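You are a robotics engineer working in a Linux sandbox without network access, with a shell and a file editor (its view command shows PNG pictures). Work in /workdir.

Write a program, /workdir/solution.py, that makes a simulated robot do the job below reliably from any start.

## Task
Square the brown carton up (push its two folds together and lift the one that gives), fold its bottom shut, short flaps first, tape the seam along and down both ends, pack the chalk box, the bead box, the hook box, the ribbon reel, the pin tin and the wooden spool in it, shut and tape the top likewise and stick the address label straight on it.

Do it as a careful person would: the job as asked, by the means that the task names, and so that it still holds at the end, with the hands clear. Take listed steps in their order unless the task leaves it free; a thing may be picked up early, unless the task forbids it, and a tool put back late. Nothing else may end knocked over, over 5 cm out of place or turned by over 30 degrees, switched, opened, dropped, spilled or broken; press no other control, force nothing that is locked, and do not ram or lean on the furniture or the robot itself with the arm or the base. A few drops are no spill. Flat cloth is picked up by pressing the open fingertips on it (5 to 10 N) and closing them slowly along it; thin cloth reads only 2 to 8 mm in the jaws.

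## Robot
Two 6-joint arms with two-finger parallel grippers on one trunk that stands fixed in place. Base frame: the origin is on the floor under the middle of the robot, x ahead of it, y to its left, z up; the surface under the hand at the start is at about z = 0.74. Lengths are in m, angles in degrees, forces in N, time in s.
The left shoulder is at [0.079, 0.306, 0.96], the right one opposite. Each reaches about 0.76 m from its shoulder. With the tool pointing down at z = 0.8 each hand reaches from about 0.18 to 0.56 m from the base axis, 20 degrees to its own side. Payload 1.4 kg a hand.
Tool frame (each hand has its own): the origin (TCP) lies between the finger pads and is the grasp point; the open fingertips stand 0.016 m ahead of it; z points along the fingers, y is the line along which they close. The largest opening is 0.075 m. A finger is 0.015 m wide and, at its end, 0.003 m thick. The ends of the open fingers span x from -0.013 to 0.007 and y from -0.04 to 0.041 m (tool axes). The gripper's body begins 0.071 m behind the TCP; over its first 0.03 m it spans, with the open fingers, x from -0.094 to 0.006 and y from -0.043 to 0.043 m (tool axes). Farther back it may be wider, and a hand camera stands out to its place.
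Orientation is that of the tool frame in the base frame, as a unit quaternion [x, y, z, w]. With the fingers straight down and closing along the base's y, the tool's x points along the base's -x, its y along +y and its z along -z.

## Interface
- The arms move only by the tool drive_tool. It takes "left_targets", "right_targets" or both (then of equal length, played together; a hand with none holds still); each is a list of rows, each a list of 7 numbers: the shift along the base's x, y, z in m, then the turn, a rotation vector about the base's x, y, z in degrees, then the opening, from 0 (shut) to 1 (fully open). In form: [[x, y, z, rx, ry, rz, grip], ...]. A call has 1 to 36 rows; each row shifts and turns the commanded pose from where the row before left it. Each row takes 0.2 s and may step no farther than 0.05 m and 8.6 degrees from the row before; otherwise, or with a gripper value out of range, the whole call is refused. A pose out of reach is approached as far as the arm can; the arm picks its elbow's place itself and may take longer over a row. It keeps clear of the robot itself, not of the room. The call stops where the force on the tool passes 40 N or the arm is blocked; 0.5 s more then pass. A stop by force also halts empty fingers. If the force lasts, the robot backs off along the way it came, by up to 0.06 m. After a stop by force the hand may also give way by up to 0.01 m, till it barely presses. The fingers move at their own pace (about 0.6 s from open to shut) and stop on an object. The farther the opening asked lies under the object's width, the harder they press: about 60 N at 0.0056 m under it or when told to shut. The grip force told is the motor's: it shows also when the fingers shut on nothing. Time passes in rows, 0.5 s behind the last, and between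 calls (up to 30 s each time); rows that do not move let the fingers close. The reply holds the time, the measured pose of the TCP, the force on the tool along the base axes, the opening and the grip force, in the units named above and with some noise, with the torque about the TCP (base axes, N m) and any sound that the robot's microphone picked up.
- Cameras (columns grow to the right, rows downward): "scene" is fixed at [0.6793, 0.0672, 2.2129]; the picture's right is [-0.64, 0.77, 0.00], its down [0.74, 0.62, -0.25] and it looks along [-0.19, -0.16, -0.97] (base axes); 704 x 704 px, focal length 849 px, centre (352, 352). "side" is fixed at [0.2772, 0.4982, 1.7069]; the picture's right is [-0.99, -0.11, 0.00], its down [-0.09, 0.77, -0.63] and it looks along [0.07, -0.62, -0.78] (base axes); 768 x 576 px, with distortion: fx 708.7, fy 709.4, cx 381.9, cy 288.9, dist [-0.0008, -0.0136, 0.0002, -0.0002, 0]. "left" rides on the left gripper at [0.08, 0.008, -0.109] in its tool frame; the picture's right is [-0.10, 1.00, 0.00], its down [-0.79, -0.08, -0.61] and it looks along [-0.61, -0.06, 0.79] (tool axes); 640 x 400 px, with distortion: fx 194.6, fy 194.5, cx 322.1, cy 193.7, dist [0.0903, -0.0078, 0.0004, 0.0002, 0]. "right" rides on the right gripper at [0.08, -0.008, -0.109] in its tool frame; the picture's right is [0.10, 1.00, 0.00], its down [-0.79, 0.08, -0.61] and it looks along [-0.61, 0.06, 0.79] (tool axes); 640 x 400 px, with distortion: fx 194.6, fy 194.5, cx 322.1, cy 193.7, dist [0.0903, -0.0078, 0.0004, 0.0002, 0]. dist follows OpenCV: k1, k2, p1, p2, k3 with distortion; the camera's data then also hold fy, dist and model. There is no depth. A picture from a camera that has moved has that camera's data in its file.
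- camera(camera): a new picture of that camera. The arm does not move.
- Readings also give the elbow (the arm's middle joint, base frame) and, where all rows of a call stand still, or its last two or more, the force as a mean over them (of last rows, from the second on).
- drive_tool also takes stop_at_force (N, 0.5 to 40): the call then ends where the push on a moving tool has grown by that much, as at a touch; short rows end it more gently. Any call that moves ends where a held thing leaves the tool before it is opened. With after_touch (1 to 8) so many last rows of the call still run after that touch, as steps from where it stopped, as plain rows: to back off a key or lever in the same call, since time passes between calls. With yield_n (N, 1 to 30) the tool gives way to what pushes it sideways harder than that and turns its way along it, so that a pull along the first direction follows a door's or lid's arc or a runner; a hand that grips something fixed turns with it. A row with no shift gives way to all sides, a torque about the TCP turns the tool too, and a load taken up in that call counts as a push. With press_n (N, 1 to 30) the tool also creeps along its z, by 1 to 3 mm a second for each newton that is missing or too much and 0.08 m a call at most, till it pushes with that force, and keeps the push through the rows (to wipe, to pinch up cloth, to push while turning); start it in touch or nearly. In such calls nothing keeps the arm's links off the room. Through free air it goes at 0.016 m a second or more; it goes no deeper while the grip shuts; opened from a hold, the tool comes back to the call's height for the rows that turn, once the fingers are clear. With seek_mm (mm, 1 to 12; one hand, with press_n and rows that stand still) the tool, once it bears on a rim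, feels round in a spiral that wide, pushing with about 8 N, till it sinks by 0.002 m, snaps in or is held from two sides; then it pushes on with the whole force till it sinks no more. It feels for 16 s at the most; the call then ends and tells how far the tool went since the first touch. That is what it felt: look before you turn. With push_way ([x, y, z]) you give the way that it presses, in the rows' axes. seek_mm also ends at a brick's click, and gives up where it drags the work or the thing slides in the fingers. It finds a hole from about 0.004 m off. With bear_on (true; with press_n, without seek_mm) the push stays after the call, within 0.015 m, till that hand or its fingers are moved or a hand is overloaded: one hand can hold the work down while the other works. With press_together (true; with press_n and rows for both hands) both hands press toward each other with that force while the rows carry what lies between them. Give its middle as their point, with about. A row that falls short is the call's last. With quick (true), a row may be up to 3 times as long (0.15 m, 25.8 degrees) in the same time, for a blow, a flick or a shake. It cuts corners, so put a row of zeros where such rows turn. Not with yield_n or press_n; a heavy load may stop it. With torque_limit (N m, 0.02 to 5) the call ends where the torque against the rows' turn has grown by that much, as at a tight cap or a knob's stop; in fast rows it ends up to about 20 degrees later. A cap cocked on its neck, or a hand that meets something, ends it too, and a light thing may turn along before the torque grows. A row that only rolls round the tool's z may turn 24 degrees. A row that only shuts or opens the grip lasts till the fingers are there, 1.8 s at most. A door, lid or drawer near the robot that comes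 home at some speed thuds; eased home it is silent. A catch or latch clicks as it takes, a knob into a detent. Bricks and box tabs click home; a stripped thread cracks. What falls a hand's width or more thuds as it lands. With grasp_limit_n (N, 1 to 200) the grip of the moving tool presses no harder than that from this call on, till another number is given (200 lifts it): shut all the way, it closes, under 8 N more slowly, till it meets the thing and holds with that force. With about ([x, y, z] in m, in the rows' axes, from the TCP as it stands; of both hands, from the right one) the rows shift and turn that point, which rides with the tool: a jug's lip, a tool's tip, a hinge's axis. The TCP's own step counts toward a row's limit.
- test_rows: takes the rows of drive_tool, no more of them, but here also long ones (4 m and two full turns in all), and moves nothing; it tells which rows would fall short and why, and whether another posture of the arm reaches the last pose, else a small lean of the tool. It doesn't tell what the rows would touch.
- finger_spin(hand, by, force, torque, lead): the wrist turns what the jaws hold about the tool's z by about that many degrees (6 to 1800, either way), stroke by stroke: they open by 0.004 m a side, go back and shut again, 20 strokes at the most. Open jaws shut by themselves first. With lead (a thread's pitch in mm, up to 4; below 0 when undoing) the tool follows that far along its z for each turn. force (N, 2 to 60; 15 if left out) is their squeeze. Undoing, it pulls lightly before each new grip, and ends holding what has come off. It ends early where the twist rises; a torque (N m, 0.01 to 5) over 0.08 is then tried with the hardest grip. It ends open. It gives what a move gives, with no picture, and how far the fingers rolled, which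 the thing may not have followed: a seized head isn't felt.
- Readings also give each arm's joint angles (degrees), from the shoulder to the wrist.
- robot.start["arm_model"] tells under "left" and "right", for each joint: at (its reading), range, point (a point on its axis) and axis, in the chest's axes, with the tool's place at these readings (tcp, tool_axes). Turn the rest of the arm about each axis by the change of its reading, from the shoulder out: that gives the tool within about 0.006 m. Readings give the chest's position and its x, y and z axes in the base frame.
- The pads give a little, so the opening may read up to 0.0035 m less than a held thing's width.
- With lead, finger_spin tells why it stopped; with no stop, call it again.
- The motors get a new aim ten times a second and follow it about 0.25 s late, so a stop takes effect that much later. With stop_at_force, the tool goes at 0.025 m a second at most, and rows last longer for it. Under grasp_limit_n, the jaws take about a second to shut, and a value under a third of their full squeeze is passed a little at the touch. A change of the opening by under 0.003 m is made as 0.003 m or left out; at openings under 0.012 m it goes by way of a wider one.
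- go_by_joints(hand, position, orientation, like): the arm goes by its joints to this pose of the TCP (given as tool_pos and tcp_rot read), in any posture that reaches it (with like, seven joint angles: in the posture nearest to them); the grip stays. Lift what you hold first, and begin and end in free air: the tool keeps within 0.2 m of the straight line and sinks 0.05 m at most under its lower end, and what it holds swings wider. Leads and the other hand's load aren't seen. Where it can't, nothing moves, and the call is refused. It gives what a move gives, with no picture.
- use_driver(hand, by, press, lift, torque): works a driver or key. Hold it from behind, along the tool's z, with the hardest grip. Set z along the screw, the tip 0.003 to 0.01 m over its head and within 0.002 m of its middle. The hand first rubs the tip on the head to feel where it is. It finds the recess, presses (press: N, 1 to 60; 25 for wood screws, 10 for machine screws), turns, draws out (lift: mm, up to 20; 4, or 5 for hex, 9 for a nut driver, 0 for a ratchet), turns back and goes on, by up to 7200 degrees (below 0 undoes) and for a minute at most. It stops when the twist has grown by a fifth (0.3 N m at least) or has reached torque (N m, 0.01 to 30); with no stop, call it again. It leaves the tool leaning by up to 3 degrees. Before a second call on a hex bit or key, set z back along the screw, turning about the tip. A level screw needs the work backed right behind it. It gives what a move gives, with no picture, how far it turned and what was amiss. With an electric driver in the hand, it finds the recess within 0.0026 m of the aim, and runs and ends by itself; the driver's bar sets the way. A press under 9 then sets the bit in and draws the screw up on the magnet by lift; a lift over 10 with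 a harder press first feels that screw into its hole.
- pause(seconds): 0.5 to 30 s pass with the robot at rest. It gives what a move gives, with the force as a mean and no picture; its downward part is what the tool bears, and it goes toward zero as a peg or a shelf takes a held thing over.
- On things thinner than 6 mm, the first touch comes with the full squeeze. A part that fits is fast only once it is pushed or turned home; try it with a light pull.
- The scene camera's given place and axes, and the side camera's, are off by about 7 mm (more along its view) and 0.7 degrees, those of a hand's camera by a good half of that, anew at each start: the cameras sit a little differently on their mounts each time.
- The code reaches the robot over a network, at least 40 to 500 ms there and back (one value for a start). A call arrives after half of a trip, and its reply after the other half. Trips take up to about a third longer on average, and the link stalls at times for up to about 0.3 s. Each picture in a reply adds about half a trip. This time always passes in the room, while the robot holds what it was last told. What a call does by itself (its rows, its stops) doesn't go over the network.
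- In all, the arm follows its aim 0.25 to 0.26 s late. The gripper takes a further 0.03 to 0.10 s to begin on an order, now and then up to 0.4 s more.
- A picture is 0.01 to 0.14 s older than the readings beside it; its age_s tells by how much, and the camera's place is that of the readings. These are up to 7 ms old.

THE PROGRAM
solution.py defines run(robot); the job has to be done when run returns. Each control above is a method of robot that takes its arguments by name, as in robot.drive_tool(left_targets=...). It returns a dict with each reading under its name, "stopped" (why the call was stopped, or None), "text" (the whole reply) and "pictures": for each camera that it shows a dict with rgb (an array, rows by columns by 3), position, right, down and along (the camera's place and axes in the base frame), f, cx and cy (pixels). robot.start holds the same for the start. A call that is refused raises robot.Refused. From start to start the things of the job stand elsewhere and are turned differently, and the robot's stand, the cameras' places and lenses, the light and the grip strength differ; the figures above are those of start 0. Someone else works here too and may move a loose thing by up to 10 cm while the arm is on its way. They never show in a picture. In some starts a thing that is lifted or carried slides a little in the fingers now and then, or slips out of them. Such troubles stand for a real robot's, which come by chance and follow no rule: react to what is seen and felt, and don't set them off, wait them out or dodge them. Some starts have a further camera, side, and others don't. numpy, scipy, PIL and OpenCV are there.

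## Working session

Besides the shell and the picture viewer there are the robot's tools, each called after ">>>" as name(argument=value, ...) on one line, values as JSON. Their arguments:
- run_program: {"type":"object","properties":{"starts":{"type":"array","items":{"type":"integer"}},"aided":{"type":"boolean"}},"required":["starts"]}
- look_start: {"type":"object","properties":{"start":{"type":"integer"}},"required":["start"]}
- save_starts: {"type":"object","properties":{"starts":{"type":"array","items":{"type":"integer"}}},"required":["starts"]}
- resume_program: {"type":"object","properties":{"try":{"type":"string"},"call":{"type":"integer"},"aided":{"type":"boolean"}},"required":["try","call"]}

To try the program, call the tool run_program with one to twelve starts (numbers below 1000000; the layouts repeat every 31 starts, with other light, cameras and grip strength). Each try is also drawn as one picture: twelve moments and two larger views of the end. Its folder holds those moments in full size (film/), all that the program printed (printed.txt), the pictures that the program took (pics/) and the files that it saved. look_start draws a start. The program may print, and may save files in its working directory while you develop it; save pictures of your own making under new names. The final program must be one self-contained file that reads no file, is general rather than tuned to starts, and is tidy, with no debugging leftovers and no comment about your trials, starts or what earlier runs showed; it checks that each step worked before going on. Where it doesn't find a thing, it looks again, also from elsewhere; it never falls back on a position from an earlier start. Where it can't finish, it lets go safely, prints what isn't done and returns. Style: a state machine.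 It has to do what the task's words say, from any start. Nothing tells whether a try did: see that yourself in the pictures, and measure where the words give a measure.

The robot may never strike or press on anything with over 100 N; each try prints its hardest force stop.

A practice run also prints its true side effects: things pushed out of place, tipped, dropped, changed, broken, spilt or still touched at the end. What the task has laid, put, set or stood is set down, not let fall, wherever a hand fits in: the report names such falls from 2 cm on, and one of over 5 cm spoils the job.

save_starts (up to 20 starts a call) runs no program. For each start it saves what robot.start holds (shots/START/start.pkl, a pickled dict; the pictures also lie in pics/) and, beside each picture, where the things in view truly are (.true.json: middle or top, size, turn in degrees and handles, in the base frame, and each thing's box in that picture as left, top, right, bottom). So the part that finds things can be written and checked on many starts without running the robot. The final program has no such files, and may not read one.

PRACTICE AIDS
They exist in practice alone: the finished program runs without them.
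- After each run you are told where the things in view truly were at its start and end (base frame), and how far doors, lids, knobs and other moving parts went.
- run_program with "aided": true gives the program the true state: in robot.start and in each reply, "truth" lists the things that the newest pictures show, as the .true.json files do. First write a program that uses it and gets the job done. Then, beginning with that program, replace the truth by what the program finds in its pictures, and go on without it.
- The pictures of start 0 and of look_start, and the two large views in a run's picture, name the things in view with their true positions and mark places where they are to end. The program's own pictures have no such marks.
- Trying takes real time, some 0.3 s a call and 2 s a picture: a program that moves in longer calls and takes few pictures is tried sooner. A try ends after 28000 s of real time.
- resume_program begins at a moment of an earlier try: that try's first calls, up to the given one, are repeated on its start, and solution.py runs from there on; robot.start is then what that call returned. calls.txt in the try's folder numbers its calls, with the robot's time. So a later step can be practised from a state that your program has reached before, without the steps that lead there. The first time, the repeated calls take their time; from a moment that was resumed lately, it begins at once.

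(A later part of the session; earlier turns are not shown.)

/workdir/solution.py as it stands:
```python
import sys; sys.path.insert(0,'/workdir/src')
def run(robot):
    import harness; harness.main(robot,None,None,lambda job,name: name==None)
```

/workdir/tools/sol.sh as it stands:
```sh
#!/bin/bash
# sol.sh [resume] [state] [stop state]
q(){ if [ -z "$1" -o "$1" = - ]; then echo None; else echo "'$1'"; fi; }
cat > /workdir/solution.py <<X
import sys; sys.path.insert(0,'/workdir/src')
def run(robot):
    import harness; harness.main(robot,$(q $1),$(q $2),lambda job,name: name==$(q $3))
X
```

>>> run_program(starts=[8,27,13,5,10,1,25,3], aided=true)

```text
start 8: the program ran to its end; ended at 73 s after 33 calls; force stops 0; side effects: none; picture: runs/097_start8/film.png
truly, at the start (base frame, m): brown carton middle [0.489, -0.214, 0.742], turned -65.0 degrees; chalk box middle [0.483, 0.019, 0.752], turned -70.0 degrees; brown carton inside top [0.449, -0.233, 0.818], turned -65.0 degrees; bead box middle [0.556, -0.01, 0.757], turned 76.0 degrees; hook box middle [0.615, 0.156, 0.75], turned 3.0 degrees; ribbon reel middle [0.399, 0.126, 0.754], turned -63.0 degrees; pin tin middle [0.61, 0.073, 0.753], turned 172.0 degrees; wooden spool middle [0.625, -0.013, 0.76], turned 92.0 degrees; address label middle [0.72, 0.041, 0.815], turned -102.0 degrees; brown carton left bottom flap middle [0.398, -0.219, 0.748], turned to 0.0 degrees (shut 90.0, open 0.0); brown carton front bottom flap middle [0.409, -0.252, 0.742], turned to 0.0 degrees (shut 90.0, open 0.0); brown carton left wall middle [0.474, -0.182, 0.748], turned to 2.0 degrees (shut 90.0, open 0.0); cone holder middle [0.424, 0.433, 0.757], turned -91.0 degrees; cone holder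 middle [0.423, 0.373, 0.757], turned -91.0 degrees; brown carton left top flap middle [0.551, -0.146, 0.748], turned to 0.0 degrees (shut 90.0, open 0.0); cone holder middle [0.421, 0.313, 0.757], turned -91.0 degrees
truly, at the end (base frame, m): brown carton middle [0.489, -0.214, 0.742], turned -65.0 degrees; chalk box middle [0.483, 0.019, 0.752], turned -70.0 degrees; brown carton inside top [0.449, -0.233, 0.818], turned -65.0 degrees; bead box middle [0.556, -0.01, 0.757], turned 76.0 degrees; hook box middle [0.615, 0.156, 0.75], turned 3.0 degrees; ribbon reel middle [0.399, 0.126, 0.754], turned -63.0 degrees; pin tin middle [0.61, 0.073, 0.753], turned 172.0 degrees; wooden spool middle [0.625, -0.013, 0.76], turned 92.0 degrees; address label middle [0.72, 0.041, 0.815], turned -102.0 degrees; brown carton right bottom flap middle [0.492, -0.418, 0.744], turned to -0.0 degrees (shut 90.0, open 0.0); brown carton back bottom flap middle [0.474, -0.388, 0.751], turned to 0.0 degrees (shut 90.0, open 0.0); red tape gun middle [0.546, -0.576, 0.769], turned 9.0 degrees; cone holder middle [0.424, 0.433, 0.757], turned -91.0 degrees; cone holder middle [0.423, 0.373, 0.757], turned -91.0 degrees; cone holder middle [0.421, 0.313, 0.757], turned -91.0 degrees; felt pad middle [0.425, 0.509, 0.744], turned -91.0 degrees
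truly, parts that move: brown carton left bottom flap turns from 90 (shut) to 0 (open) degrees: 0 at the start, 0 to 0 on the way, 0 at the end; brown carton front bottom flap turns from 90 (shut) to 0 (open) degrees: 0 at the start, 0 to 0 on the way, 0 at the end; brown carton left wall turns from 90 (shut) to 0 (open) degrees: 2 at the start, 2 to 2 on the way, 2 at the end; brown carton left top flap turns from 90 (shut) to 0 (open) degrees: 0 at the start, 0 to 0 on the way, 0 at the end; brown carton back bottom flap turns from 90 (shut) to 0 (open) degrees: 0 at the start, 0 to 0 on the way, 0 at the end; brown carton front top flap turns from 90 (shut) to 0 (open) degrees: 0 at the start, 0 to 0 on the way, 0 at the end; brown carton back wall turns from 90 (shut) to 0 (open) degrees: 178 at the start, 178 to 178 on the way, 178 at the end; brown carton back top flap turns from 90 (shut) to 0 (open) degrees: 0 at the start, 0 to 0 on the way, 0 at the end
@30 CRASH   File "/workdir/src/job1.py", line 83, in <genexpr>
    seen = max((search(view, kind, *region, **options) for kind in kinds), key=lambda s: s.score)
                ~~~~~~^^^^^^^^^^^^^^^^^^^^^^^^^^^^^^^^
  File "/workdir/src/harness.py", line 80, in search2
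    pickle.dump((spy.n,name,a,k,(view.id,view.T,view.hidden,view.spread,view.pivot),S,t),open('finds.pkl','ab'))
    ~~~~~~~~~~~^^^^^^^^^^^^^^^^^^^^^^^^^^^^^^^^^^^^^^^^^^^^^^^^^^^^^^^^^^^^^^^^^^^^^^^^^^^^^^^^^^^^^^^^^^^^^^^^^
AttributeError: Can't get local object 'vacancy.<locals>.vacant'

END call 33 t70 cpu9 mem221 [0.489, -0.2

start 27: the program ran to its end; ended at 88 s after 33 calls; force stops 0; side effects: none; picture: runs/097_start27/film.png
truly, at the start (base frame, m): brown carton middle [0.375, -0.284, 0.742], turned -80.0 degrees; chalk box middle [0.374, -0.006, 0.752], turned -87.0 degrees; brown carton inside top [0.331, -0.292, 0.818], turned -80.0 degrees; bead box middle [0.617, -0.08, 0.757], turned 79.0 degrees; hook box middle [0.275, -0.058, 0.75], turned -86.0 degrees; ribbon reel middle [0.357, 0.083, 0.754], turned 62.0 degrees; pin tin middle [0.604, 0.063, 0.753], turned 79.0 degrees; wooden spool middle [0.474, 0.105, 0.76], turned -60.0 degrees; address label middle [0.486, -0.062, 0.815], turned -85.0 degrees; cone holder middle [0.293, 0.362, 0.757], turned -92.0 degrees; brown carton left bottom flap middle [0.285, -0.265, 0.748], turned to 0.0 degrees (shut 90.0, open 0.0); cone holder middle [0.291, 0.302, 0.757], turned -92.0 degrees; brown carton front bottom flap middle [0.287, -0.3, 0.742], turned to 0.0 degrees (shut 90.0, open 0.0); felt pad middle [0.296, 0.438, 0.744], turned -92.0 degrees; thread guide bar middle [0.382, 0.399, 0.746], turned -92.0 degrees; brown carton left wall middle [0.368, -0.25, 0.748], turned to 2.0 degrees (shut 90.0, open 0.0)
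truly, at the end (base frame, m): brown carton middle [0.375, -0.284, 0.742], turned -80.0 degrees; chalk box middle [0.374, -0.006, 0.752], turned -87.0 degrees; brown carton inside top [0.331, -0.292, 0.818], turned -80.0 degrees; bead box middle [0.617, -0.08, 0.757], turned 79.0 degrees; hook box middle [0.275, -0.058, 0.75], turned -86.0 degrees; ribbon reel middle [0.357, 0.083, 0.754], turned 62.0 degrees; pin tin middle [0.604, 0.063, 0.753], turned 79.0 degrees; wooden spool middle [0.474, 0.105, 0.76], turned -60.0 degrees; address label middle [0.486, -0.062, 0.815], turned -85.0 degrees; brown carton back bottom flap middle [0.315, -0.448, 0.751], turned to 0.0 degrees (shut 90.0, open 0.0); brown carton right bottom flap middle [0.325, -0.482, 0.744], turned to -0.0 degrees (shut 90.0, open 0.0); cone holder middle [0.293, 0.362, 0.757], turned -92.0 degrees; felt pad middle [0.296, 0.438, 0.744], turned -92.0 degrees; thread guide bar middle [0.382, 0.399, 0.746], turned -92.0 degrees; cone holder middle [0.291, 0.302, 0.757], turned -92.0 degrees; felt pad middle [0.299, 0.521, 0.744], turned -92.0 degrees
truly, parts that move: brown carton left bottom flap turns from 90 (shut) to 0 (open) degrees: 0 at the start, 0 to 0 on the way, 0 at the end; brown carton front bottom flap turns from 90 (shut) to 0 (open) degrees: 0 at the start, 0 to 0 on the way, 0 at the end; brown carton left wall turns from 90 (shut) to 0 (open) degrees: 2 at the start, 2 to 2 on the way, 2 at the end; brown carton left top flap turns from 90 (shut) to 0 (open) degrees: 0 at the start, 0 to 0 on the way, 0 at the end; brown carton front top flap turns from 90 (shut) to 0 (open) degrees: 0 at the start, 0 to 0 on the way, 0 at the end; brown carton back wall turns from 90 (shut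) to 0 (open) degrees: 178 at the start, 178 to 178 on the way, 178 at the end; brown carton back bottom flap turns from 90 (shut) to 0 (open) degrees: 0 at the start, 0 to 0 on the way, 0 at the end; brown carton back top flap turns from 90 (shut) to 0 (open) degrees: 0 at the start, 0 to 0 on the way, 0 at the end
@30 CRASH   File "/workdir/src/job1.py", line 83, in <genexpr>
    seen = max((search(view, kind, *region, **options) for kind in kinds), key=lambda s: s.score)
                ~~~~~~^^^^^^^^^^^^^^^^^^^^^^^^^^^^^^^^
  File "/workdir/src/harness.py", line 80, in search2
    pickle.dump((spy.n,name,a,k,(view.id,view.T,view.hidden,view.spread,view.pivot),S,t),open('finds.pkl','ab'))
    ~~~~~~~~~~~^^^^^^^^^^^^^^^^^^^^^^^^^^^^^^^^^^^^^^^^^^^^^^^^^^^^^^^^^^^^^^^^^^^^^^^^^^^^^^^^^^^^^^^^^^^^^^^^^
AttributeError: Can't get local object 'vacancy.<locals>.vacant'

END call 33 t83 cpu10 mem222 [0.375, -0.

start 13: the program ran to its end; ended at 63 s after 31 calls; force stops 0; side effects: none; picture: runs/097_start13/film.png
truly, at the start (base frame, m): brown carton middle [0.478, -0.051, 0.742], turned -93.0 degrees; chalk box middle [0.445, 0.13, 0.752], turned 64.0 degrees; brown carton inside top [0.433, -0.048, 0.818], turned -93.0 degrees; bead box middle [0.318, 0.27, 0.757], turned -11.0 degrees; hook box middle [0.529, 0.133, 0.75], turned -121.0 degrees; ribbon reel middle [0.405, 0.274, 0.754], turned -13.0 degrees; pin tin middle [0.368, 0.158, 0.753], turned 74.0 degrees; wooden spool middle [0.616, 0.263, 0.76], turned 104.0 degrees; address label middle [0.649, 0.136, 0.815], turned -81.0 degrees; spool rod middle [0.424, 0.354, 0.794], turned -94.0 degrees; spool rod middle [0.466, 0.351, 0.794], turned -94.0 degrees; cone holder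 middle [0.331, 0.356, 0.757], turned -94.0 degrees; spool rod middle [0.508, 0.348, 0.794], turned -94.0 degrees; brown carton front bottom flap middle [0.389, -0.046, 0.742], turned to 0.0 degrees (shut 90.0, open 0.0); brown carton left bottom flap middle [0.395, -0.011, 0.748], turned to 0.0 degrees (shut 90.0, open 0.0); cone holder middle [0.335, 0.416, 0.757], turned -94.0 degrees
truly, at the end (base frame, m): brown carton middle [0.478, -0.051, 0.742], turned -93.0 degrees; chalk box middle [0.445, 0.13, 0.752], turned 64.0 degrees; brown carton inside top [0.433, -0.048, 0.818], turned -93.0 degrees; bead box middle [0.318, 0.27, 0.757], turned -11.0 degrees; hook box middle [0.529, 0.133, 0.75], turned -121.0 degrees; ribbon reel middle [0.405, 0.274, 0.754], turned -13.0 degrees; pin tin middle [0.368, 0.158, 0.753], turned 74.0 degrees; wooden spool middle [0.616, 0.263, 0.76], turned 104.0 degrees; address label middle [0.649, 0.136, 0.815], turned -81.0 degrees; spool rod middle [0.424, 0.354, 0.794], turned -94.0 degrees; cone holder middle [0.335, 0.416, 0.757], turned -94.0 degrees; cone holder middle [0.331, 0.356, 0.757], turned -94.0 degrees; cone holder middle [0.34, 0.476, 0.757], turned -94.0 degrees; spool rod middle [0.466, 0.351, 0.794], turned -94.0 degrees; cone holder middle [0.344, 0.536, 0.757], turned -94.0 degrees; spool rod middle [0.508, 0.348, 0.794], turned -94.0 degrees
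truly, parts that move: brown carton front bottom flap turns from 90 (shut) to 0 (open) degrees: 0 at the start, 0 to 0 on the way, 0 at the end; brown carton left bottom flap turns from 90 (shut) to 0 (open) degrees: 0 at the start, 0 to 0 on the way, 0 at the end; brown carton back bottom flap turns from 90 (shut) to 0 (open) degrees: 0 at the start, 0 to 0 on the way, 0 at the end; brown carton left wall turns from 90 (shut) to 0 (open) degrees: 2 at the start, 2 to 2 on the way, 2 at the end; brown carton back wall turns from 90 (shut) to 0 (open) degrees: 178 at the start, 178 to 178 on the way, 178 at the end; brown carton left top flap turns from 90 (shut) to 0 (open) degrees: 0 at the start, 0 to 0 on the way, 0 at the end; brown carton front top flap turns from 90 (shut) to 0 (open) degrees: 0 at the start, 0 to 0 on the way, 0 at the end; brown carton back top flap turns from 90 (shut) to 0 (open) degrees: 0 at the start, 0 to 0 on the way, 0 at the end
@28 CRASH   File "/workdir/src/job1.py", line 83, in <genexpr>
    seen = max((search(view, kind, *region, **options) for kind in kinds), key=lambda s: s.score)
                ~~~~~~^^^^^^^^^^^^^^^^^^^^^^^^^^^^^^^^
  File "/workdir/src/harness.py", line 80, in search2
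    pickle.dump((spy.n,name,a,k,(view.id,view.T,view.hidden,view.spread,view.pivot),S,t),open('finds.pkl','ab'))
    ~~~~~~~~~~~^^^^^^^^^^^^^^^^^^^^^^^^^^^^^^^^^^^^^^^^^^^^^^^^^^^^^^^^^^^^^^^^^^^^^^^^^^^^^^^^^^^^^^^^^^^^^^^^^
AttributeError: Can't get local object 'vacancy.<locals>.vacant'

END call 31 t59 cpu9 mem221 [0.478, -0.0

start 5: the program ran to its end; ended at 62 s after 30 calls; force stops 0; side effects: none; picture: runs/097_start5/film.png
truly, at the start (base frame, m): brown carton middle [0.447, -0.19, 0.742], turned -91.0 degrees; chalk box middle [0.33, 0.073, 0.752], turned 42.0 degrees; brown carton inside top [0.402, -0.189, 0.818], turned -91.0 degrees; bead box middle [0.535, 0.138, 0.757], turned -88.0 degrees; hook box middle [0.371, -0.019, 0.75], turned -128.0 degrees; ribbon reel middle [0.392, 0.196, 0.754], turned 91.0 degrees; pin tin middle [0.503, -0.002, 0.753], turned -73.0 degrees; wooden spool middle [0.616, -0.055, 0.76], turned 162.0 degrees; address label middle [0.657, 0.072, 0.815], turned -93.0 degrees; cone holder middle [0.379, 0.443, 0.757], turned -93.0 degrees; cone holder middle [0.375, 0.383, 0.757], turned -93.0 degrees; cone holder middle [0.372, 0.323, 0.757], turned -93.0 degrees; felt pad middle [0.383, 0.519, 0.744], turned -93.0 degrees; cone holder middle [0.369, 0.263, 0.757], turned -93.0 degrees; brown carton left bottom flap middle [0.362, -0.153, 0.748], turned to 0.0 degrees (shut 90.0, open 0.0); brown carton front bottom flap middle [0.358, -0.188, 0.742], turned to 0.0 degrees (shut 90.0, open 0.0)
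truly, at the end (base frame, m): chalk box middle [0.33, 0.073, 0.752], turned 42.0 degrees; brown carton inside top [0.402, -0.189, 0.818], turned -91.0 degrees; bead box middle [0.535, 0.138, 0.757], turned -88.0 degrees; hook box middle [0.371, -0.019, 0.75], turned -128.0 degrees; ribbon reel middle [0.392, 0.196, 0.754], turned 91.0 degrees; pin tin middle [0.503, -0.002, 0.753], turned -73.0 degrees; wooden spool middle [0.616, -0.055, 0.76], turned 162.0 degrees; address label middle [0.657, 0.072, 0.815], turned -93.0 degrees; cone holder middle [0.375, 0.383, 0.757], turned -93.0 degrees; cone holder middle [0.379, 0.443, 0.757], turned -93.0 degrees; cone holder middle [0.372, 0.323, 0.757], turned -93.0 degrees; spool rod middle [0.462, 0.263, 0.794], turned -93.0 degrees; felt pad middle [0.383, 0.519, 0.744], turned -93.0 degrees; cone holder middle [0.369, 0.263, 0.757], turned -93.0 degrees; thread guide bar middle [0.469, 0.478, 0.746], turned -93.0 degrees; spool rod middle [0.504, 0.261, 0.794], turned -93.0 degrees
truly, parts that move: brown carton left bottom flap turns from 90 (shut) to 0 (open) degrees: 0 at the start, 0 to 0 on the way, 0 at the end; brown carton front bottom flap turns from 90 (shut) to 0 (open) degrees: 0 at the start, 0 to 0 on the way, 0 at the end; brown carton left wall turns from 90 (shut) to 0 (open) degrees: 2 at the start, 2 to 2 on the way, 2 at the end; brown carton left top flap turns from 90 (shut) to 0 (open) degrees: 0 at the start, 0 to 0 on the way, 0 at the end; brown carton front top flap turns from 90 (shut) to 0 (open) degrees: 0 at the start, 0 to 0 on the way, 0 at the end; brown carton back bottom flap turns from 90 (shut) to 0 (open) degrees: 0 at the start, 0 to 0 on the way, 0 at the end; brown carton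 back wall turns from 90 (shut) to 0 (open) degrees: 178 at the start, 178 to 178 on the way, 178 at the end; brown carton right bottom flap turns from 90 (shut) to 0 (open) degrees: -0 at the start, -0 to -0 on the way, -0 at the end
@27 CRASH   File "/workdir/src/job1.py", line 83, in <genexpr>
    seen = max((search(view, kind, *region, **options) for kind in kinds), key=lambda s: s.score)
                ~~~~~~^^^^^^^^^^^^^^^^^^^^^^^^^^^^^^^^
  File "/workdir/src/harness.py", line 80, in search2
    pickle.dump((spy.n,name,a,k,(view.id,view.T,view.hidden,view.spread,view.pivot),S,t),open('finds.pkl','ab'))
    ~~~~~~~~~~~^^^^^^^^^^^^^^^^^^^^^^^^^^^^^^^^^^^^^^^^^^^^^^^^^^^^^^^^^^^^^^^^^^^^^^^^^^^^^^^^^^^^^^^^^^^^^^^^^
AttributeError: Can't get local object 'vacancy.<locals>.vacant'

END call 30 t58 cpu8 mem210

start 10: the program ran to its end; ended at 70 s after 30 calls; force stops 0; side effects: none; picture: runs/097_start10/film.png
truly, at the start (base frame, m): brown carton middle [0.452, -0.231, 0.742], turned -116.0 degrees; chalk box middle [0.312, 0.013, 0.752], turned 26.0 degrees; brown carton inside top [0.412, -0.211, 0.818], turned -116.0 degrees; bead box middle [0.396, 0.029, 0.757], turned 12.0 degrees; hook box middle [0.505, -0.017, 0.75], turned -82.0 degrees; ribbon reel middle [0.349, 0.142, 0.754], turned -127.0 degrees; pin tin middle [0.541, 0.106, 0.753], turned -166.0 degrees; wooden spool middle [0.591, -0.072, 0.76], turned -36.0 degrees; address label middle [0.655, 0.078, 0.815], turned -94.0 degrees; cone holder middle [0.321, 0.407, 0.757], turned -89.0 degrees; cone holder middle [0.322, 0.347, 0.757], turned -89.0 degrees; felt pad middle [0.32, 0.483, 0.744], turned -89.0 degrees; cone holder middle [0.323, 0.287, 0.757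], turned -89.0 degrees; thread guide bar middle [0.409, 0.449, 0.746], turned -89.0 degrees; brown carton front bottom flap middle [0.372, -0.192, 0.742], turned to 0.0 degrees (shut 90.0, open 0.0); brown carton left bottom flap middle [0.391, -0.162, 0.748], turned to 0.0 degrees (shut 90.0, open 0.0)
truly, at the end (base frame, m): brown carton middle [0.452, -0.231, 0.742], turned -116.0 degrees; chalk box middle [0.312, 0.013, 0.752], turned 26.0 degrees; brown carton inside top [0.412, -0.211, 0.818], turned -116.0 degrees; bead box middle [0.396, 0.029, 0.757], turned 12.0 degrees; hook box middle [0.505, -0.017, 0.75], turned -82.0 degrees; ribbon reel middle [0.349, 0.142, 0.754], turned -127.0 degrees; pin tin middle [0.541, 0.106, 0.753], turned -166.0 degrees; wooden spool middle [0.591, -0.072, 0.76], turned -36.0 degrees; address label middle [0.655, 0.078, 0.815], turned -94.0 degrees; cone holder middle [0.321, 0.407, 0.757], turned -89.0 degrees; cone holder middle [0.322, 0.347, 0.757], turned -89.0 degrees; felt pad middle [0.32, 0.483, 0.744], turned -89.0 degrees; cone holder middle [0.323, 0.287, 0.757], turned -89.0 degrees; thread guide bar middle [0.409, 0.449, 0.746], turned -89.0 degrees; spool rod middle [0.417, 0.234, 0.794], turned -89.0 degrees; felt pad middle [0.319, 0.566, 0.744], turned -89.0 degrees
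truly, parts that move: brown carton front bottom flap turns from 90 (shut) to 0 (open) degrees: 0 at the start, 0 to 0 on the way, 0 at the end; brown carton left bottom flap turns from 90 (shut) to 0 (open) degrees: 0 at the start, 0 to 0 on the way, 0 at the end; brown carton left wall turns from 90 (shut) to 0 (open) degrees: 2 at the start, 2 to 2 on the way, 2 at the end; brown carton back bottom flap turns from 90 (shut) to 0 (open) degrees: 0 at the start, 0 to 0 on the way, 0 at the end; brown carton right bottom flap turns from 90 (shut) to 0 (open) degrees: -0 at the start, -0 to -0 on the way, -0 at the end; brown carton back wall turns from 90 (shut) to 0 (open) degrees: 178 at the start, 178 to 178 on the way, 178 at the end; brown carton left top flap turns from 90 (shut) to 0 (open) degrees: 0 at the start, 0 to 0 on the way, 0 at the end; brown carton front top flap turns from 90 (shut) to 0 (open) degrees: 0 at the start, 0 to 0 on the way, 0 at the end
@27 CRASH   File "/workdir/src/job1.py", line 83, in <genexpr>
    seen = max((search(view, kind, *region, **options) for kind in kinds), key=lambda s: s.score)
                ~~~~~~^^^^^^^^^^^^^^^^^^^^^^^^^^^^^^^^
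  File "/workdir/src/harness.py", line 80, in search2
    pickle.dump((spy.n,name,a,k,(view.id,view.T,view.hidden,view.spread,view.pivot),S,t),open('finds.pkl','ab'))
    ~~~~~~~~~~~^^^^^^^^^^^^^^^^^^^^^^^^^^^^^^^^^^^^^^^^^^^^^^^^^^^^^^^^^^^^^^^^^^^^^^^^^^^^^^^^^^^^^^^^^^^^^^^^^
AttributeError: Can't get local object 'vacancy.<locals>.vacant'

END call 30 t65 cpu7 mem208 [0.452, -0.2

start 1: the program ran to its end; ended at 63 s after 30 calls; force stops 0; side effects: none; picture: runs/097_start1/film.png
truly, at the start (base frame, m): brown carton middle [0.524, -0.201, 0.742], turned -98.0 degrees; chalk box middle [0.403, -0.031, 0.752], turned 113.0 degrees; brown carton inside top [0.479, -0.195, 0.818], turned -98.0 degrees; bead box middle [0.48, -0.031, 0.757], turned -128.0 degrees; hook box middle [0.719, -0.178, 0.75], turned 111.0 degrees; ribbon reel middle [0.405, 0.104, 0.754], turned 177.0 degrees; pin tin middle [0.554, 0.05, 0.753], turned -111.0 degrees; wooden spool middle [0.687, 0.133, 0.76], turned 1.0 degrees; address label middle [0.739, 0.013, 0.815], turned -92.0 degrees; brown carton front bottom flap middle [0.436, -0.189, 0.742], turned to 0.0 degrees (shut 90.0, open 0.0); brown carton left bottom flap middle [0.445, -0.154, 0.748], turned to 0.0 degrees (shut 90.0, open 0.0); cone holder middle [0.454, 0.379, 0.757], turned -92.0 degrees; felt pad middle [0.456, 0.455, 0.744], turned -92.0 degrees; brown carton back bottom flap middle [0.414, -0.337, 0.751], turned to 0.0 degrees (shut 90.0, open 0.0); cone holder middle [0.452, 0.319, 0.757], turned -92.0 degrees; brown carton left wall middle [0.529, -0.167, 0.748], turned to 2.0 degrees (shut 90.0, open 0.0)
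truly, at the end (base frame, m): brown carton middle [0.524, -0.201, 0.742], turned -98.0 degrees; chalk box middle [0.403, -0.031, 0.752], turned 113.0 degrees; brown carton inside top [0.479, -0.195, 0.818], turned -98.0 degrees; bead box middle [0.48, -0.031, 0.757], turned -128.0 degrees; hook box middle [0.719, -0.178, 0.75], turned 111.0 degrees; ribbon reel middle [0.405, 0.104, 0.754], turned 177.0 degrees; pin tin middle [0.554, 0.05, 0.753], turned -111.0 degrees; wooden spool middle [0.687, 0.133, 0.76], turned 1.0 degrees; address label middle [0.739, 0.013, 0.815], turned -92.0 degrees; cone holder middle [0.454, 0.379, 0.757], turned -92.0 degrees; cone holder middle [0.452, 0.319, 0.757], turned -92.0 degrees; felt pad middle [0.456, 0.455, 0.744], turned -92.0 degrees; cone holder middle [0.449, 0.259, 0.757], turned -92.0 degrees; felt pad middle [0.459, 0.538, 0.744], turned -92.0 degrees; thread guide bar middle [0.543, 0.416, 0.746], turned -92.0 degrees; cone holder middle [0.447, 0.199, 0.757], turned -92.0 degrees
truly, parts that move: brown carton front bottom flap turns from 90 (shut) to 0 (open) degrees: 0 at the start, 0 to 0 on the way, 0 at the end; brown carton left bottom flap turns from 90 (shut) to 0 (open) degrees: 0 at the start, 0 to 0 on the way, 0 at the end; brown carton back bottom flap turns from 90 (shut) to 0 (open) degrees: 0 at the start, 0 to 0 on the way, 0 at the end; brown carton left wall turns from 90 (shut) to 0 (open) degrees: 2 at the start, 2 to 2 on the way, 2 at the end; brown carton back wall turns from 90 (shut) to 0 (open) degrees: 178 at the start, 178 to 178 on the way, 178 at the end; brown carton left top flap turns from 90 (shut) to 0 (open) degrees: 0 at the start, 0 to 0 on the way, 0 at the end; brown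 carton front top flap turns from 90 (shut) to 0 (open) degrees: 0 at the start, 0 to 0 on the way, 0 at the end; brown carton right bottom flap turns from 90 (shut) to 0 (open) degrees: -0 at the start, -0 to -0 on the way, -0 at the end
@27 CRASH   File "/workdir/src/job1.py", line 83, in <genexpr>
    seen = max((search(view, kind, *region, **options) for kind in kinds), key=lambda s: s.score)
                ~~~~~~^^^^^^^^^^^^^^^^^^^^^^^^^^^^^^^^
  File "/workdir/src/harness.py", line 80, in search2
    pickle.dump((spy.n,name,a,k,(view.id,view.T,view.hidden,view.spread,view.pivot),S,t),open('finds.pkl','ab'))
    ~~~~~~~~~~~^^^^^^^^^^^^^^^^^^^^^^^^^^^^^^^^^^^^^^^^^^^^^^^^^^^^^^^^^^^^^^^^^^^^^^^^^^^^^^^^^^^^^^^^^^^^^^^^^
AttributeError: Can't get local object 'vacancy.<locals>.vacant'

END call 30 t59 cpu8 mem214 [0.524, -0.2

start 25: the program ran to its end; ended at 67 s after 31 calls; force stops 0; side effects: none; picture: runs/097_start25/film.png
truly, at the start (base frame, m): brown carton middle [0.489, -0.055, 0.742], turned -66.0 degrees; chalk box middle [0.451, 0.167, 0.752], turned -71.0 degrees; brown carton inside top [0.448, -0.073, 0.818], turned -66.0 degrees; bead box middle [0.582, 0.135, 0.757], turned 122.0 degrees; hook box middle [0.48, 0.274, 0.75], turned 143.0 degrees; ribbon reel middle [0.356, 0.239, 0.754], turned 36.0 degrees; pin tin middle [0.681, 0.046, 0.753], turned -151.0 degrees; wooden spool middle [0.404, 0.338, 0.76], turned -3.0 degrees; address label middle [0.632, 0.291, 0.815], turned -55.0 degrees; brown carton left bottom flap middle [0.397, -0.058, 0.748], turned to 0.0 degrees (shut 90.0, open 0.0); brown carton front bottom flap middle [0.408, -0.092, 0.742], turned to 0.0 degrees (shut 90.0, open 0.0);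 brown carton left wall middle [0.475, -0.023, 0.748], turned to 2.0 degrees (shut 90.0, open 0.0); brown carton back bottom flap middle [0.47, -0.228, 0.751], turned to 0.0 degrees (shut 90.0, open 0.0); brown carton left top flap middle [0.552, 0.012, 0.748], turned to 0.0 degrees (shut 90.0, open 0.0); brown carton back wall middle [0.551, -0.191, 0.751], turned to 178.0 degrees (shut 90.0, open 0.0); brown carton front top flap middle [0.57, -0.018, 0.742], turned to 0.0 degrees (shut 90.0, open 0.0)
truly, at the end (base frame, m): brown carton middle [0.489, -0.055, 0.742], turned -66.0 degrees; chalk box middle [0.451, 0.167, 0.752], turned -71.0 degrees; brown carton inside top [0.448, -0.073, 0.818], turned -66.0 degrees; bead box middle [0.582, 0.135, 0.757], turned 122.0 degrees; hook box middle [0.48, 0.274, 0.75], turned 143.0 degrees; ribbon reel middle [0.356, 0.239, 0.754], turned 36.0 degrees; pin tin middle [0.681, 0.046, 0.753], turned -151.0 degrees; wooden spool middle [0.404, 0.338, 0.76], turned -3.0 degrees; address label middle [0.632, 0.291, 0.815], turned -55.0 degrees; spool rod middle [0.422, 0.414, 0.794], turned -83.0 degrees; cone holder middle [0.33, 0.399, 0.757], turned -83.0 degrees; spool rod middle [0.464, 0.419, 0.794], turned -83.0 degrees; cone holder middle [0.323, 0.458, 0.757], turned -83.0 degrees; cone holder middle [0.316, 0.518, 0.757], turned -83.0 degrees; spool rod middle [0.505, 0.424, 0.794], turned -83.0 degrees; cone holder middle [0.309, 0.577, 0.757], turned -83.0 degrees
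truly, parts that move: brown carton left bottom flap turns from 90 (shut) to 0 (open) degrees: 0 at the start, 0 to 0 on the way, 0 at the end; brown carton front bottom flap turns from 90 (shut) to 0 (open) degrees: 0 at the start, 0 to 0 on the way, 0 at the end; brown carton left wall turns from 90 (shut) to 0 (open) degrees: 2 at the start, 2 to 2 on the way, 2 at the end; brown carton back bottom flap turns from 90 (shut) to 0 (open) degrees: 0 at the start, 0 to 0 on the way, 0 at the end; brown carton left top flap turns from 90 (shut) to 0 (open) degrees: 0 at the start, 0 to 0 on the way, 0 at the end; brown carton back wall turns from 90 (shut) to 0 (open) degrees: 178 at the start, 178 to 178 on the way, 178 at the end; brown carton front top flap turns from 90 (shut) to 0 (open) degrees: 0 at the start, 0 to 0 on the way, 0 at the end; brown carton back top flap turns from 90 (shut) to 0 (open) degrees: 0 at the start, 0 to 0 on the way, 0 at the end
@28 CRASH   File "/workdir/src/job1.py", line 83, in <genexpr>
    seen = max((search(view, kind, *region, **options) for kind in kinds), key=lambda s: s.score)
                ~~~~~~^^^^^^^^^^^^^^^^^^^^^^^^^^^^^^^^
  File "/workdir/src/harness.py", line 80, in search2
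    pickle.dump((spy.n,name,a,k,(view.id,view.T,view.hidden,view.spread,view.pivot),S,t),open('finds.pkl','ab'))
    ~~~~~~~~~~~^^^^^^^^^^^^^^^^^^^^^^^^^^^^^^^^^^^^^^^^^^^^^^^^^^^^^^^^^^^^^^^^^^^^^^^^^^^^^^^^^^^^^^^^^^^^^^^^^
AttributeError: Can't get local object 'vacancy.<locals>.vacant'

END call 31 t63 cpu8 mem217 [0.489, -0.0

start 3: the program ran to its end; ended at 63 s after 30 calls; force stops 0; side effects: none; picture: runs/097_start3/film.png
truly, at the start (base frame, m): brown carton middle [0.465, -0.066, 0.742], turned -91.0 degrees; chalk box middle [0.454, 0.266, 0.752], turned 180.0 degrees; brown carton inside top [0.421, -0.065, 0.818], turned -91.0 degrees; bead box middle [0.54, 0.298, 0.757], turned -25.0 degrees; hook box middle [0.535, 0.102, 0.75], turned -29.0 degrees; ribbon reel middle [0.614, 0.076, 0.754], turned -4.0 degrees; pin tin middle [0.624, 0.286, 0.753], turned 172.0 degrees; wooden spool middle [0.437, 0.081, 0.76], turned 152.0 degrees; address label middle [0.651, 0.18, 0.815], turned -91.0 degrees; brown carton front bottom flap middle [0.376, -0.064, 0.742], turned to 0.0 degrees (shut 90.0, open 0.0); brown carton left bottom flap middle [0.381, -0.029, 0.748], turned to 0.0 degrees (shut 90.0, open 0.0); brown carton back bottom flap middle [0.373, -0.214, 0.751], turned to 0.0 degrees (shut 90.0, open 0.0); spool rod middle [0.45, 0.365, 0.794], turned -91.0 degrees; cone holder middle [0.357, 0.362, 0.757], turned -91.0 degrees; brown carton left wall middle [0.466, -0.031, 0.748], turned to 2.0 degrees (shut 90.0, open 0.0); brown carton back wall middle [0.462, -0.216, 0.751], turned to 178.0 degrees (shut 90.0, open 0.0)
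truly, at the end (base frame, m): brown carton middle [0.465, -0.066, 0.742], turned -91.0 degrees; chalk box middle [0.454, 0.266, 0.752], turned 180.0 degrees; brown carton inside top [0.421, -0.065, 0.818], turned -91.0 degrees; bead box middle [0.54, 0.298, 0.757], turned -25.0 degrees; hook box middle [0.535, 0.102, 0.75], turned -29.0 degrees; ribbon reel middle [0.614, 0.076, 0.754], turned -4.0 degrees; pin tin middle [0.624, 0.286, 0.753], turned 172.0 degrees; wooden spool middle [0.437, 0.081, 0.76], turned 152.0 degrees; address label middle [0.651, 0.18, 0.815], turned -91.0 degrees; spool rod middle [0.45, 0.365, 0.794], turned -91.0 degrees; cone holder middle [0.359, 0.422, 0.757], turned -91.0 degrees; cone holder middle [0.357, 0.362, 0.757], turned -91.0 degrees; cone holder middle [0.36, 0.482, 0.757], turned -91.0 degrees; spool rod middle [0.492, 0.364, 0.794], turned -91.0 degrees; cone holder middle [0.361, 0.542, 0.757], turned -91.0 degrees; spool rod middle [0.534, 0.363, 0.794], turned -91.0 degrees
truly, parts that move: brown carton front bottom flap turns from 90 (shut) to 0 (open) degrees: 0 at the start, 0 to 0 on the way, 0 at the end; brown carton left bottom flap turns from 90 (shut) to 0 (open) degrees: 0 at the start, 0 to 0 on the way, 0 at the end; brown carton back bottom flap turns from 90 (shut) to 0 (open) degrees: 0 at the start, 0 to 0 on the way, 0 at the end; brown carton left wall turns from 90 (shut) to 0 (open) degrees: 2 at the start, 2 to 2 on the way, 2 at the end; brown carton back wall turns from 90 (shut) to 0 (open) degrees: 178 at the start, 178 to 178 on the way, 178 at the end; brown carton front top flap turns from 90 (shut) to 0 (open) degrees: 0 at the start, 0 to 0 on the way, 0 at the end; brown carton left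 top flap turns from 90 (shut) to 0 (open) degrees: 0 at the start, 0 to 0 on the way, 0 at the end; brown carton back top flap turns from 90 (shut) to 0 (open) degrees: 0 at the start, 0 to 0 on the way, 0 at the end
@27 CRASH   File "/workdir/src/job1.py", line 83, in <genexpr>
    seen = max((search(view, kind, *region, **options) for kind in kinds), key=lambda s: s.score)
                ~~~~~~^^^^^^^^^^^^^^^^^^^^^^^^^^^^^^^^
  File "/workdir/src/harness.py", line 80, in search2
    pickle.dump((spy.n,name,a,k,(view.id,view.T,view.hidden,view.spread,view.pivot),S,t),open('finds.pkl','ab'))
    ~~~~~~~~~~~^^^^^^^^^^^^^^^^^^^^^^^^^^^^^^^^^^^^^^^^^^^^^^^^^^^^^^^^^^^^^^^^^^^^^^^^^^^^^^^^^^^^^^^^^^^^^^^^^
AttributeError: Can't get local object 'vacancy.<locals>.vacant'

END call 30 t59 cpu7 mem215 [0.465, -0.0
```

```bash
cd /workdir; sed -i "s/pickle.dump((spy.n,name,a,k,(view.id/pickle.dump((spy.n,name,a[:4],k,(view.id/" src/harness.py; rm -rf runs/097_*; tools/sol.sh - - square; df -h /workdir | tail -1
```

```text
/dev/vda        252G  4.5G   77G   6% /
```

>>> run_program(starts=[8], aided=true)

```text
start 8: the program ran to its end; ended at 122 s after 67 calls; force stops 0; side effects: none; picture: runs/098_start8/film.png
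truly, at the start (base frame, m): brown carton middle [0.489, -0.214, 0.742], turned -65.0 degrees; chalk box middle [0.483, 0.019, 0.752], turned -70.0 degrees; brown carton inside top [0.449, -0.233, 0.818], turned -65.0 degrees; bead box middle [0.556, -0.01, 0.757], turned 76.0 degrees; hook box middle [0.615, 0.156, 0.75], turned 3.0 degrees; ribbon reel middle [0.399, 0.126, 0.754], turned -63.0 degrees; pin tin middle [0.61, 0.073, 0.753], turned 172.0 degrees; wooden spool middle [0.625, -0.013, 0.76], turned 92.0 degrees; address label middle [0.72, 0.041, 0.815], turned -102.0 degrees; brown carton left bottom flap middle [0.398, -0.219, 0.748], turned to 0.0 degrees (shut 90.0, open 0.0); brown carton front bottom flap middle [0.409, -0.252, 0.742], turned to 0.0 degrees (shut 90.0, open 0.0); brown carton left wall middle [0.474, -0.182, 0.748], turned to 2.0 degrees (shut 90.0, open 0.0); cone holder middle [0.424, 0.433, 0.757], turned -91.0 degrees; cone holder middle [0.423, 0.373, 0.757], turned -91.0 degrees; brown carton left top flap middle [0.551, -0.146, 0.748], turned to 0.0 degrees (shut 90.0, open 0.0); cone holder middle [0.421, 0.313, 0.757], turned -91.0 degrees
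truly, at the end (base frame, m): brown carton middle [0.53, -0.201, 0.742], turned -93.0 degrees; chalk box middle [0.483, 0.019, 0.752], turned -70.0 degrees; brown carton inside top [0.486, -0.198, 0.819], turned -93.0 degrees; bead box middle [0.556, -0.01, 0.757], turned 76.0 degrees; hook box middle [0.615, 0.156, 0.75], turned 3.0 degrees; ribbon reel middle [0.399, 0.126, 0.754], turned -63.0 degrees; pin tin middle [0.61, 0.073, 0.753], turned 172.0 degrees; wooden spool middle [0.625, -0.013, 0.76], turned 92.0 degrees; address label middle [0.72, 0.041, 0.815], turned -102.0 degrees; brown carton left bottom flap middle [0.447, -0.161, 0.748], turned to 0.1 degrees (shut 90.0, open 0.0); brown carton front bottom flap middle [0.441, -0.196, 0.742], turned to -0.0 degrees (shut 90.0, open 0.0); brown carton left wall middle [0.532, -0.166, 0.748], turned to 2.0 degrees (shut 90.0, open 0.0); brown carton back bottom flap middle [0.433, -0.346, 0.751], turned to 0.5 degrees (shut 90.0, open 0.0); brown carton back wall middle [0.522, -0.351, 0.751], turned to 178.0 degrees (shut 90.0, open 0.0); brown carton left top flap middle [0.617, -0.171, 0.748], turned to 0.0 degrees (shut 90.0, open 0.0); brown carton front top flap middle [0.619, -0.206, 0.742], turned to 0.0 degrees (shut 90.0, open 0.0)
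truly, parts that move: brown carton left bottom flap turns from 90 (shut) to 0 (open) degrees: 0 at the start, 0 to 0.1 on the way, 0.1 at the end; brown carton front bottom flap turns from 90 (shut) to 0 (open) degrees: 0 at the start, 0 to 0 on the way, -0 at the end; brown carton left wall turns from 90 (shut) to 0 (open) degrees: 2 at the start, 2 to 2 on the way, 2 at the end; brown carton left top flap turns from 90 (shut) to 0 (open) degrees: 0 at the start, 0 to 0 on the way, 0 at the end; brown carton back bottom flap turns from 90 (shut) to 0 (open) degrees: 0 at the start, 0 to 0.5 on the way, 0.5 at the end; brown carton front top flap turns from 90 (shut) to 0 (open) degrees: 0 at the start, 0 to 0 on the way, 0 at the end; brown carton back wall turns from 90 (shut) to 0 (open) degrees: 178 at the start, 178 to 178 on the way, 178 at the end; brown carton back top flap turns from 90 (shut) to 0 (open) degrees: 0 at the start, 0 to 0 on the way, 0 at the end
END call 67 t120 cpu14 mem222 [0.53, -0.
```

```bash
cd /workdir; tools/sol.sh
```

```text
(no output)
```

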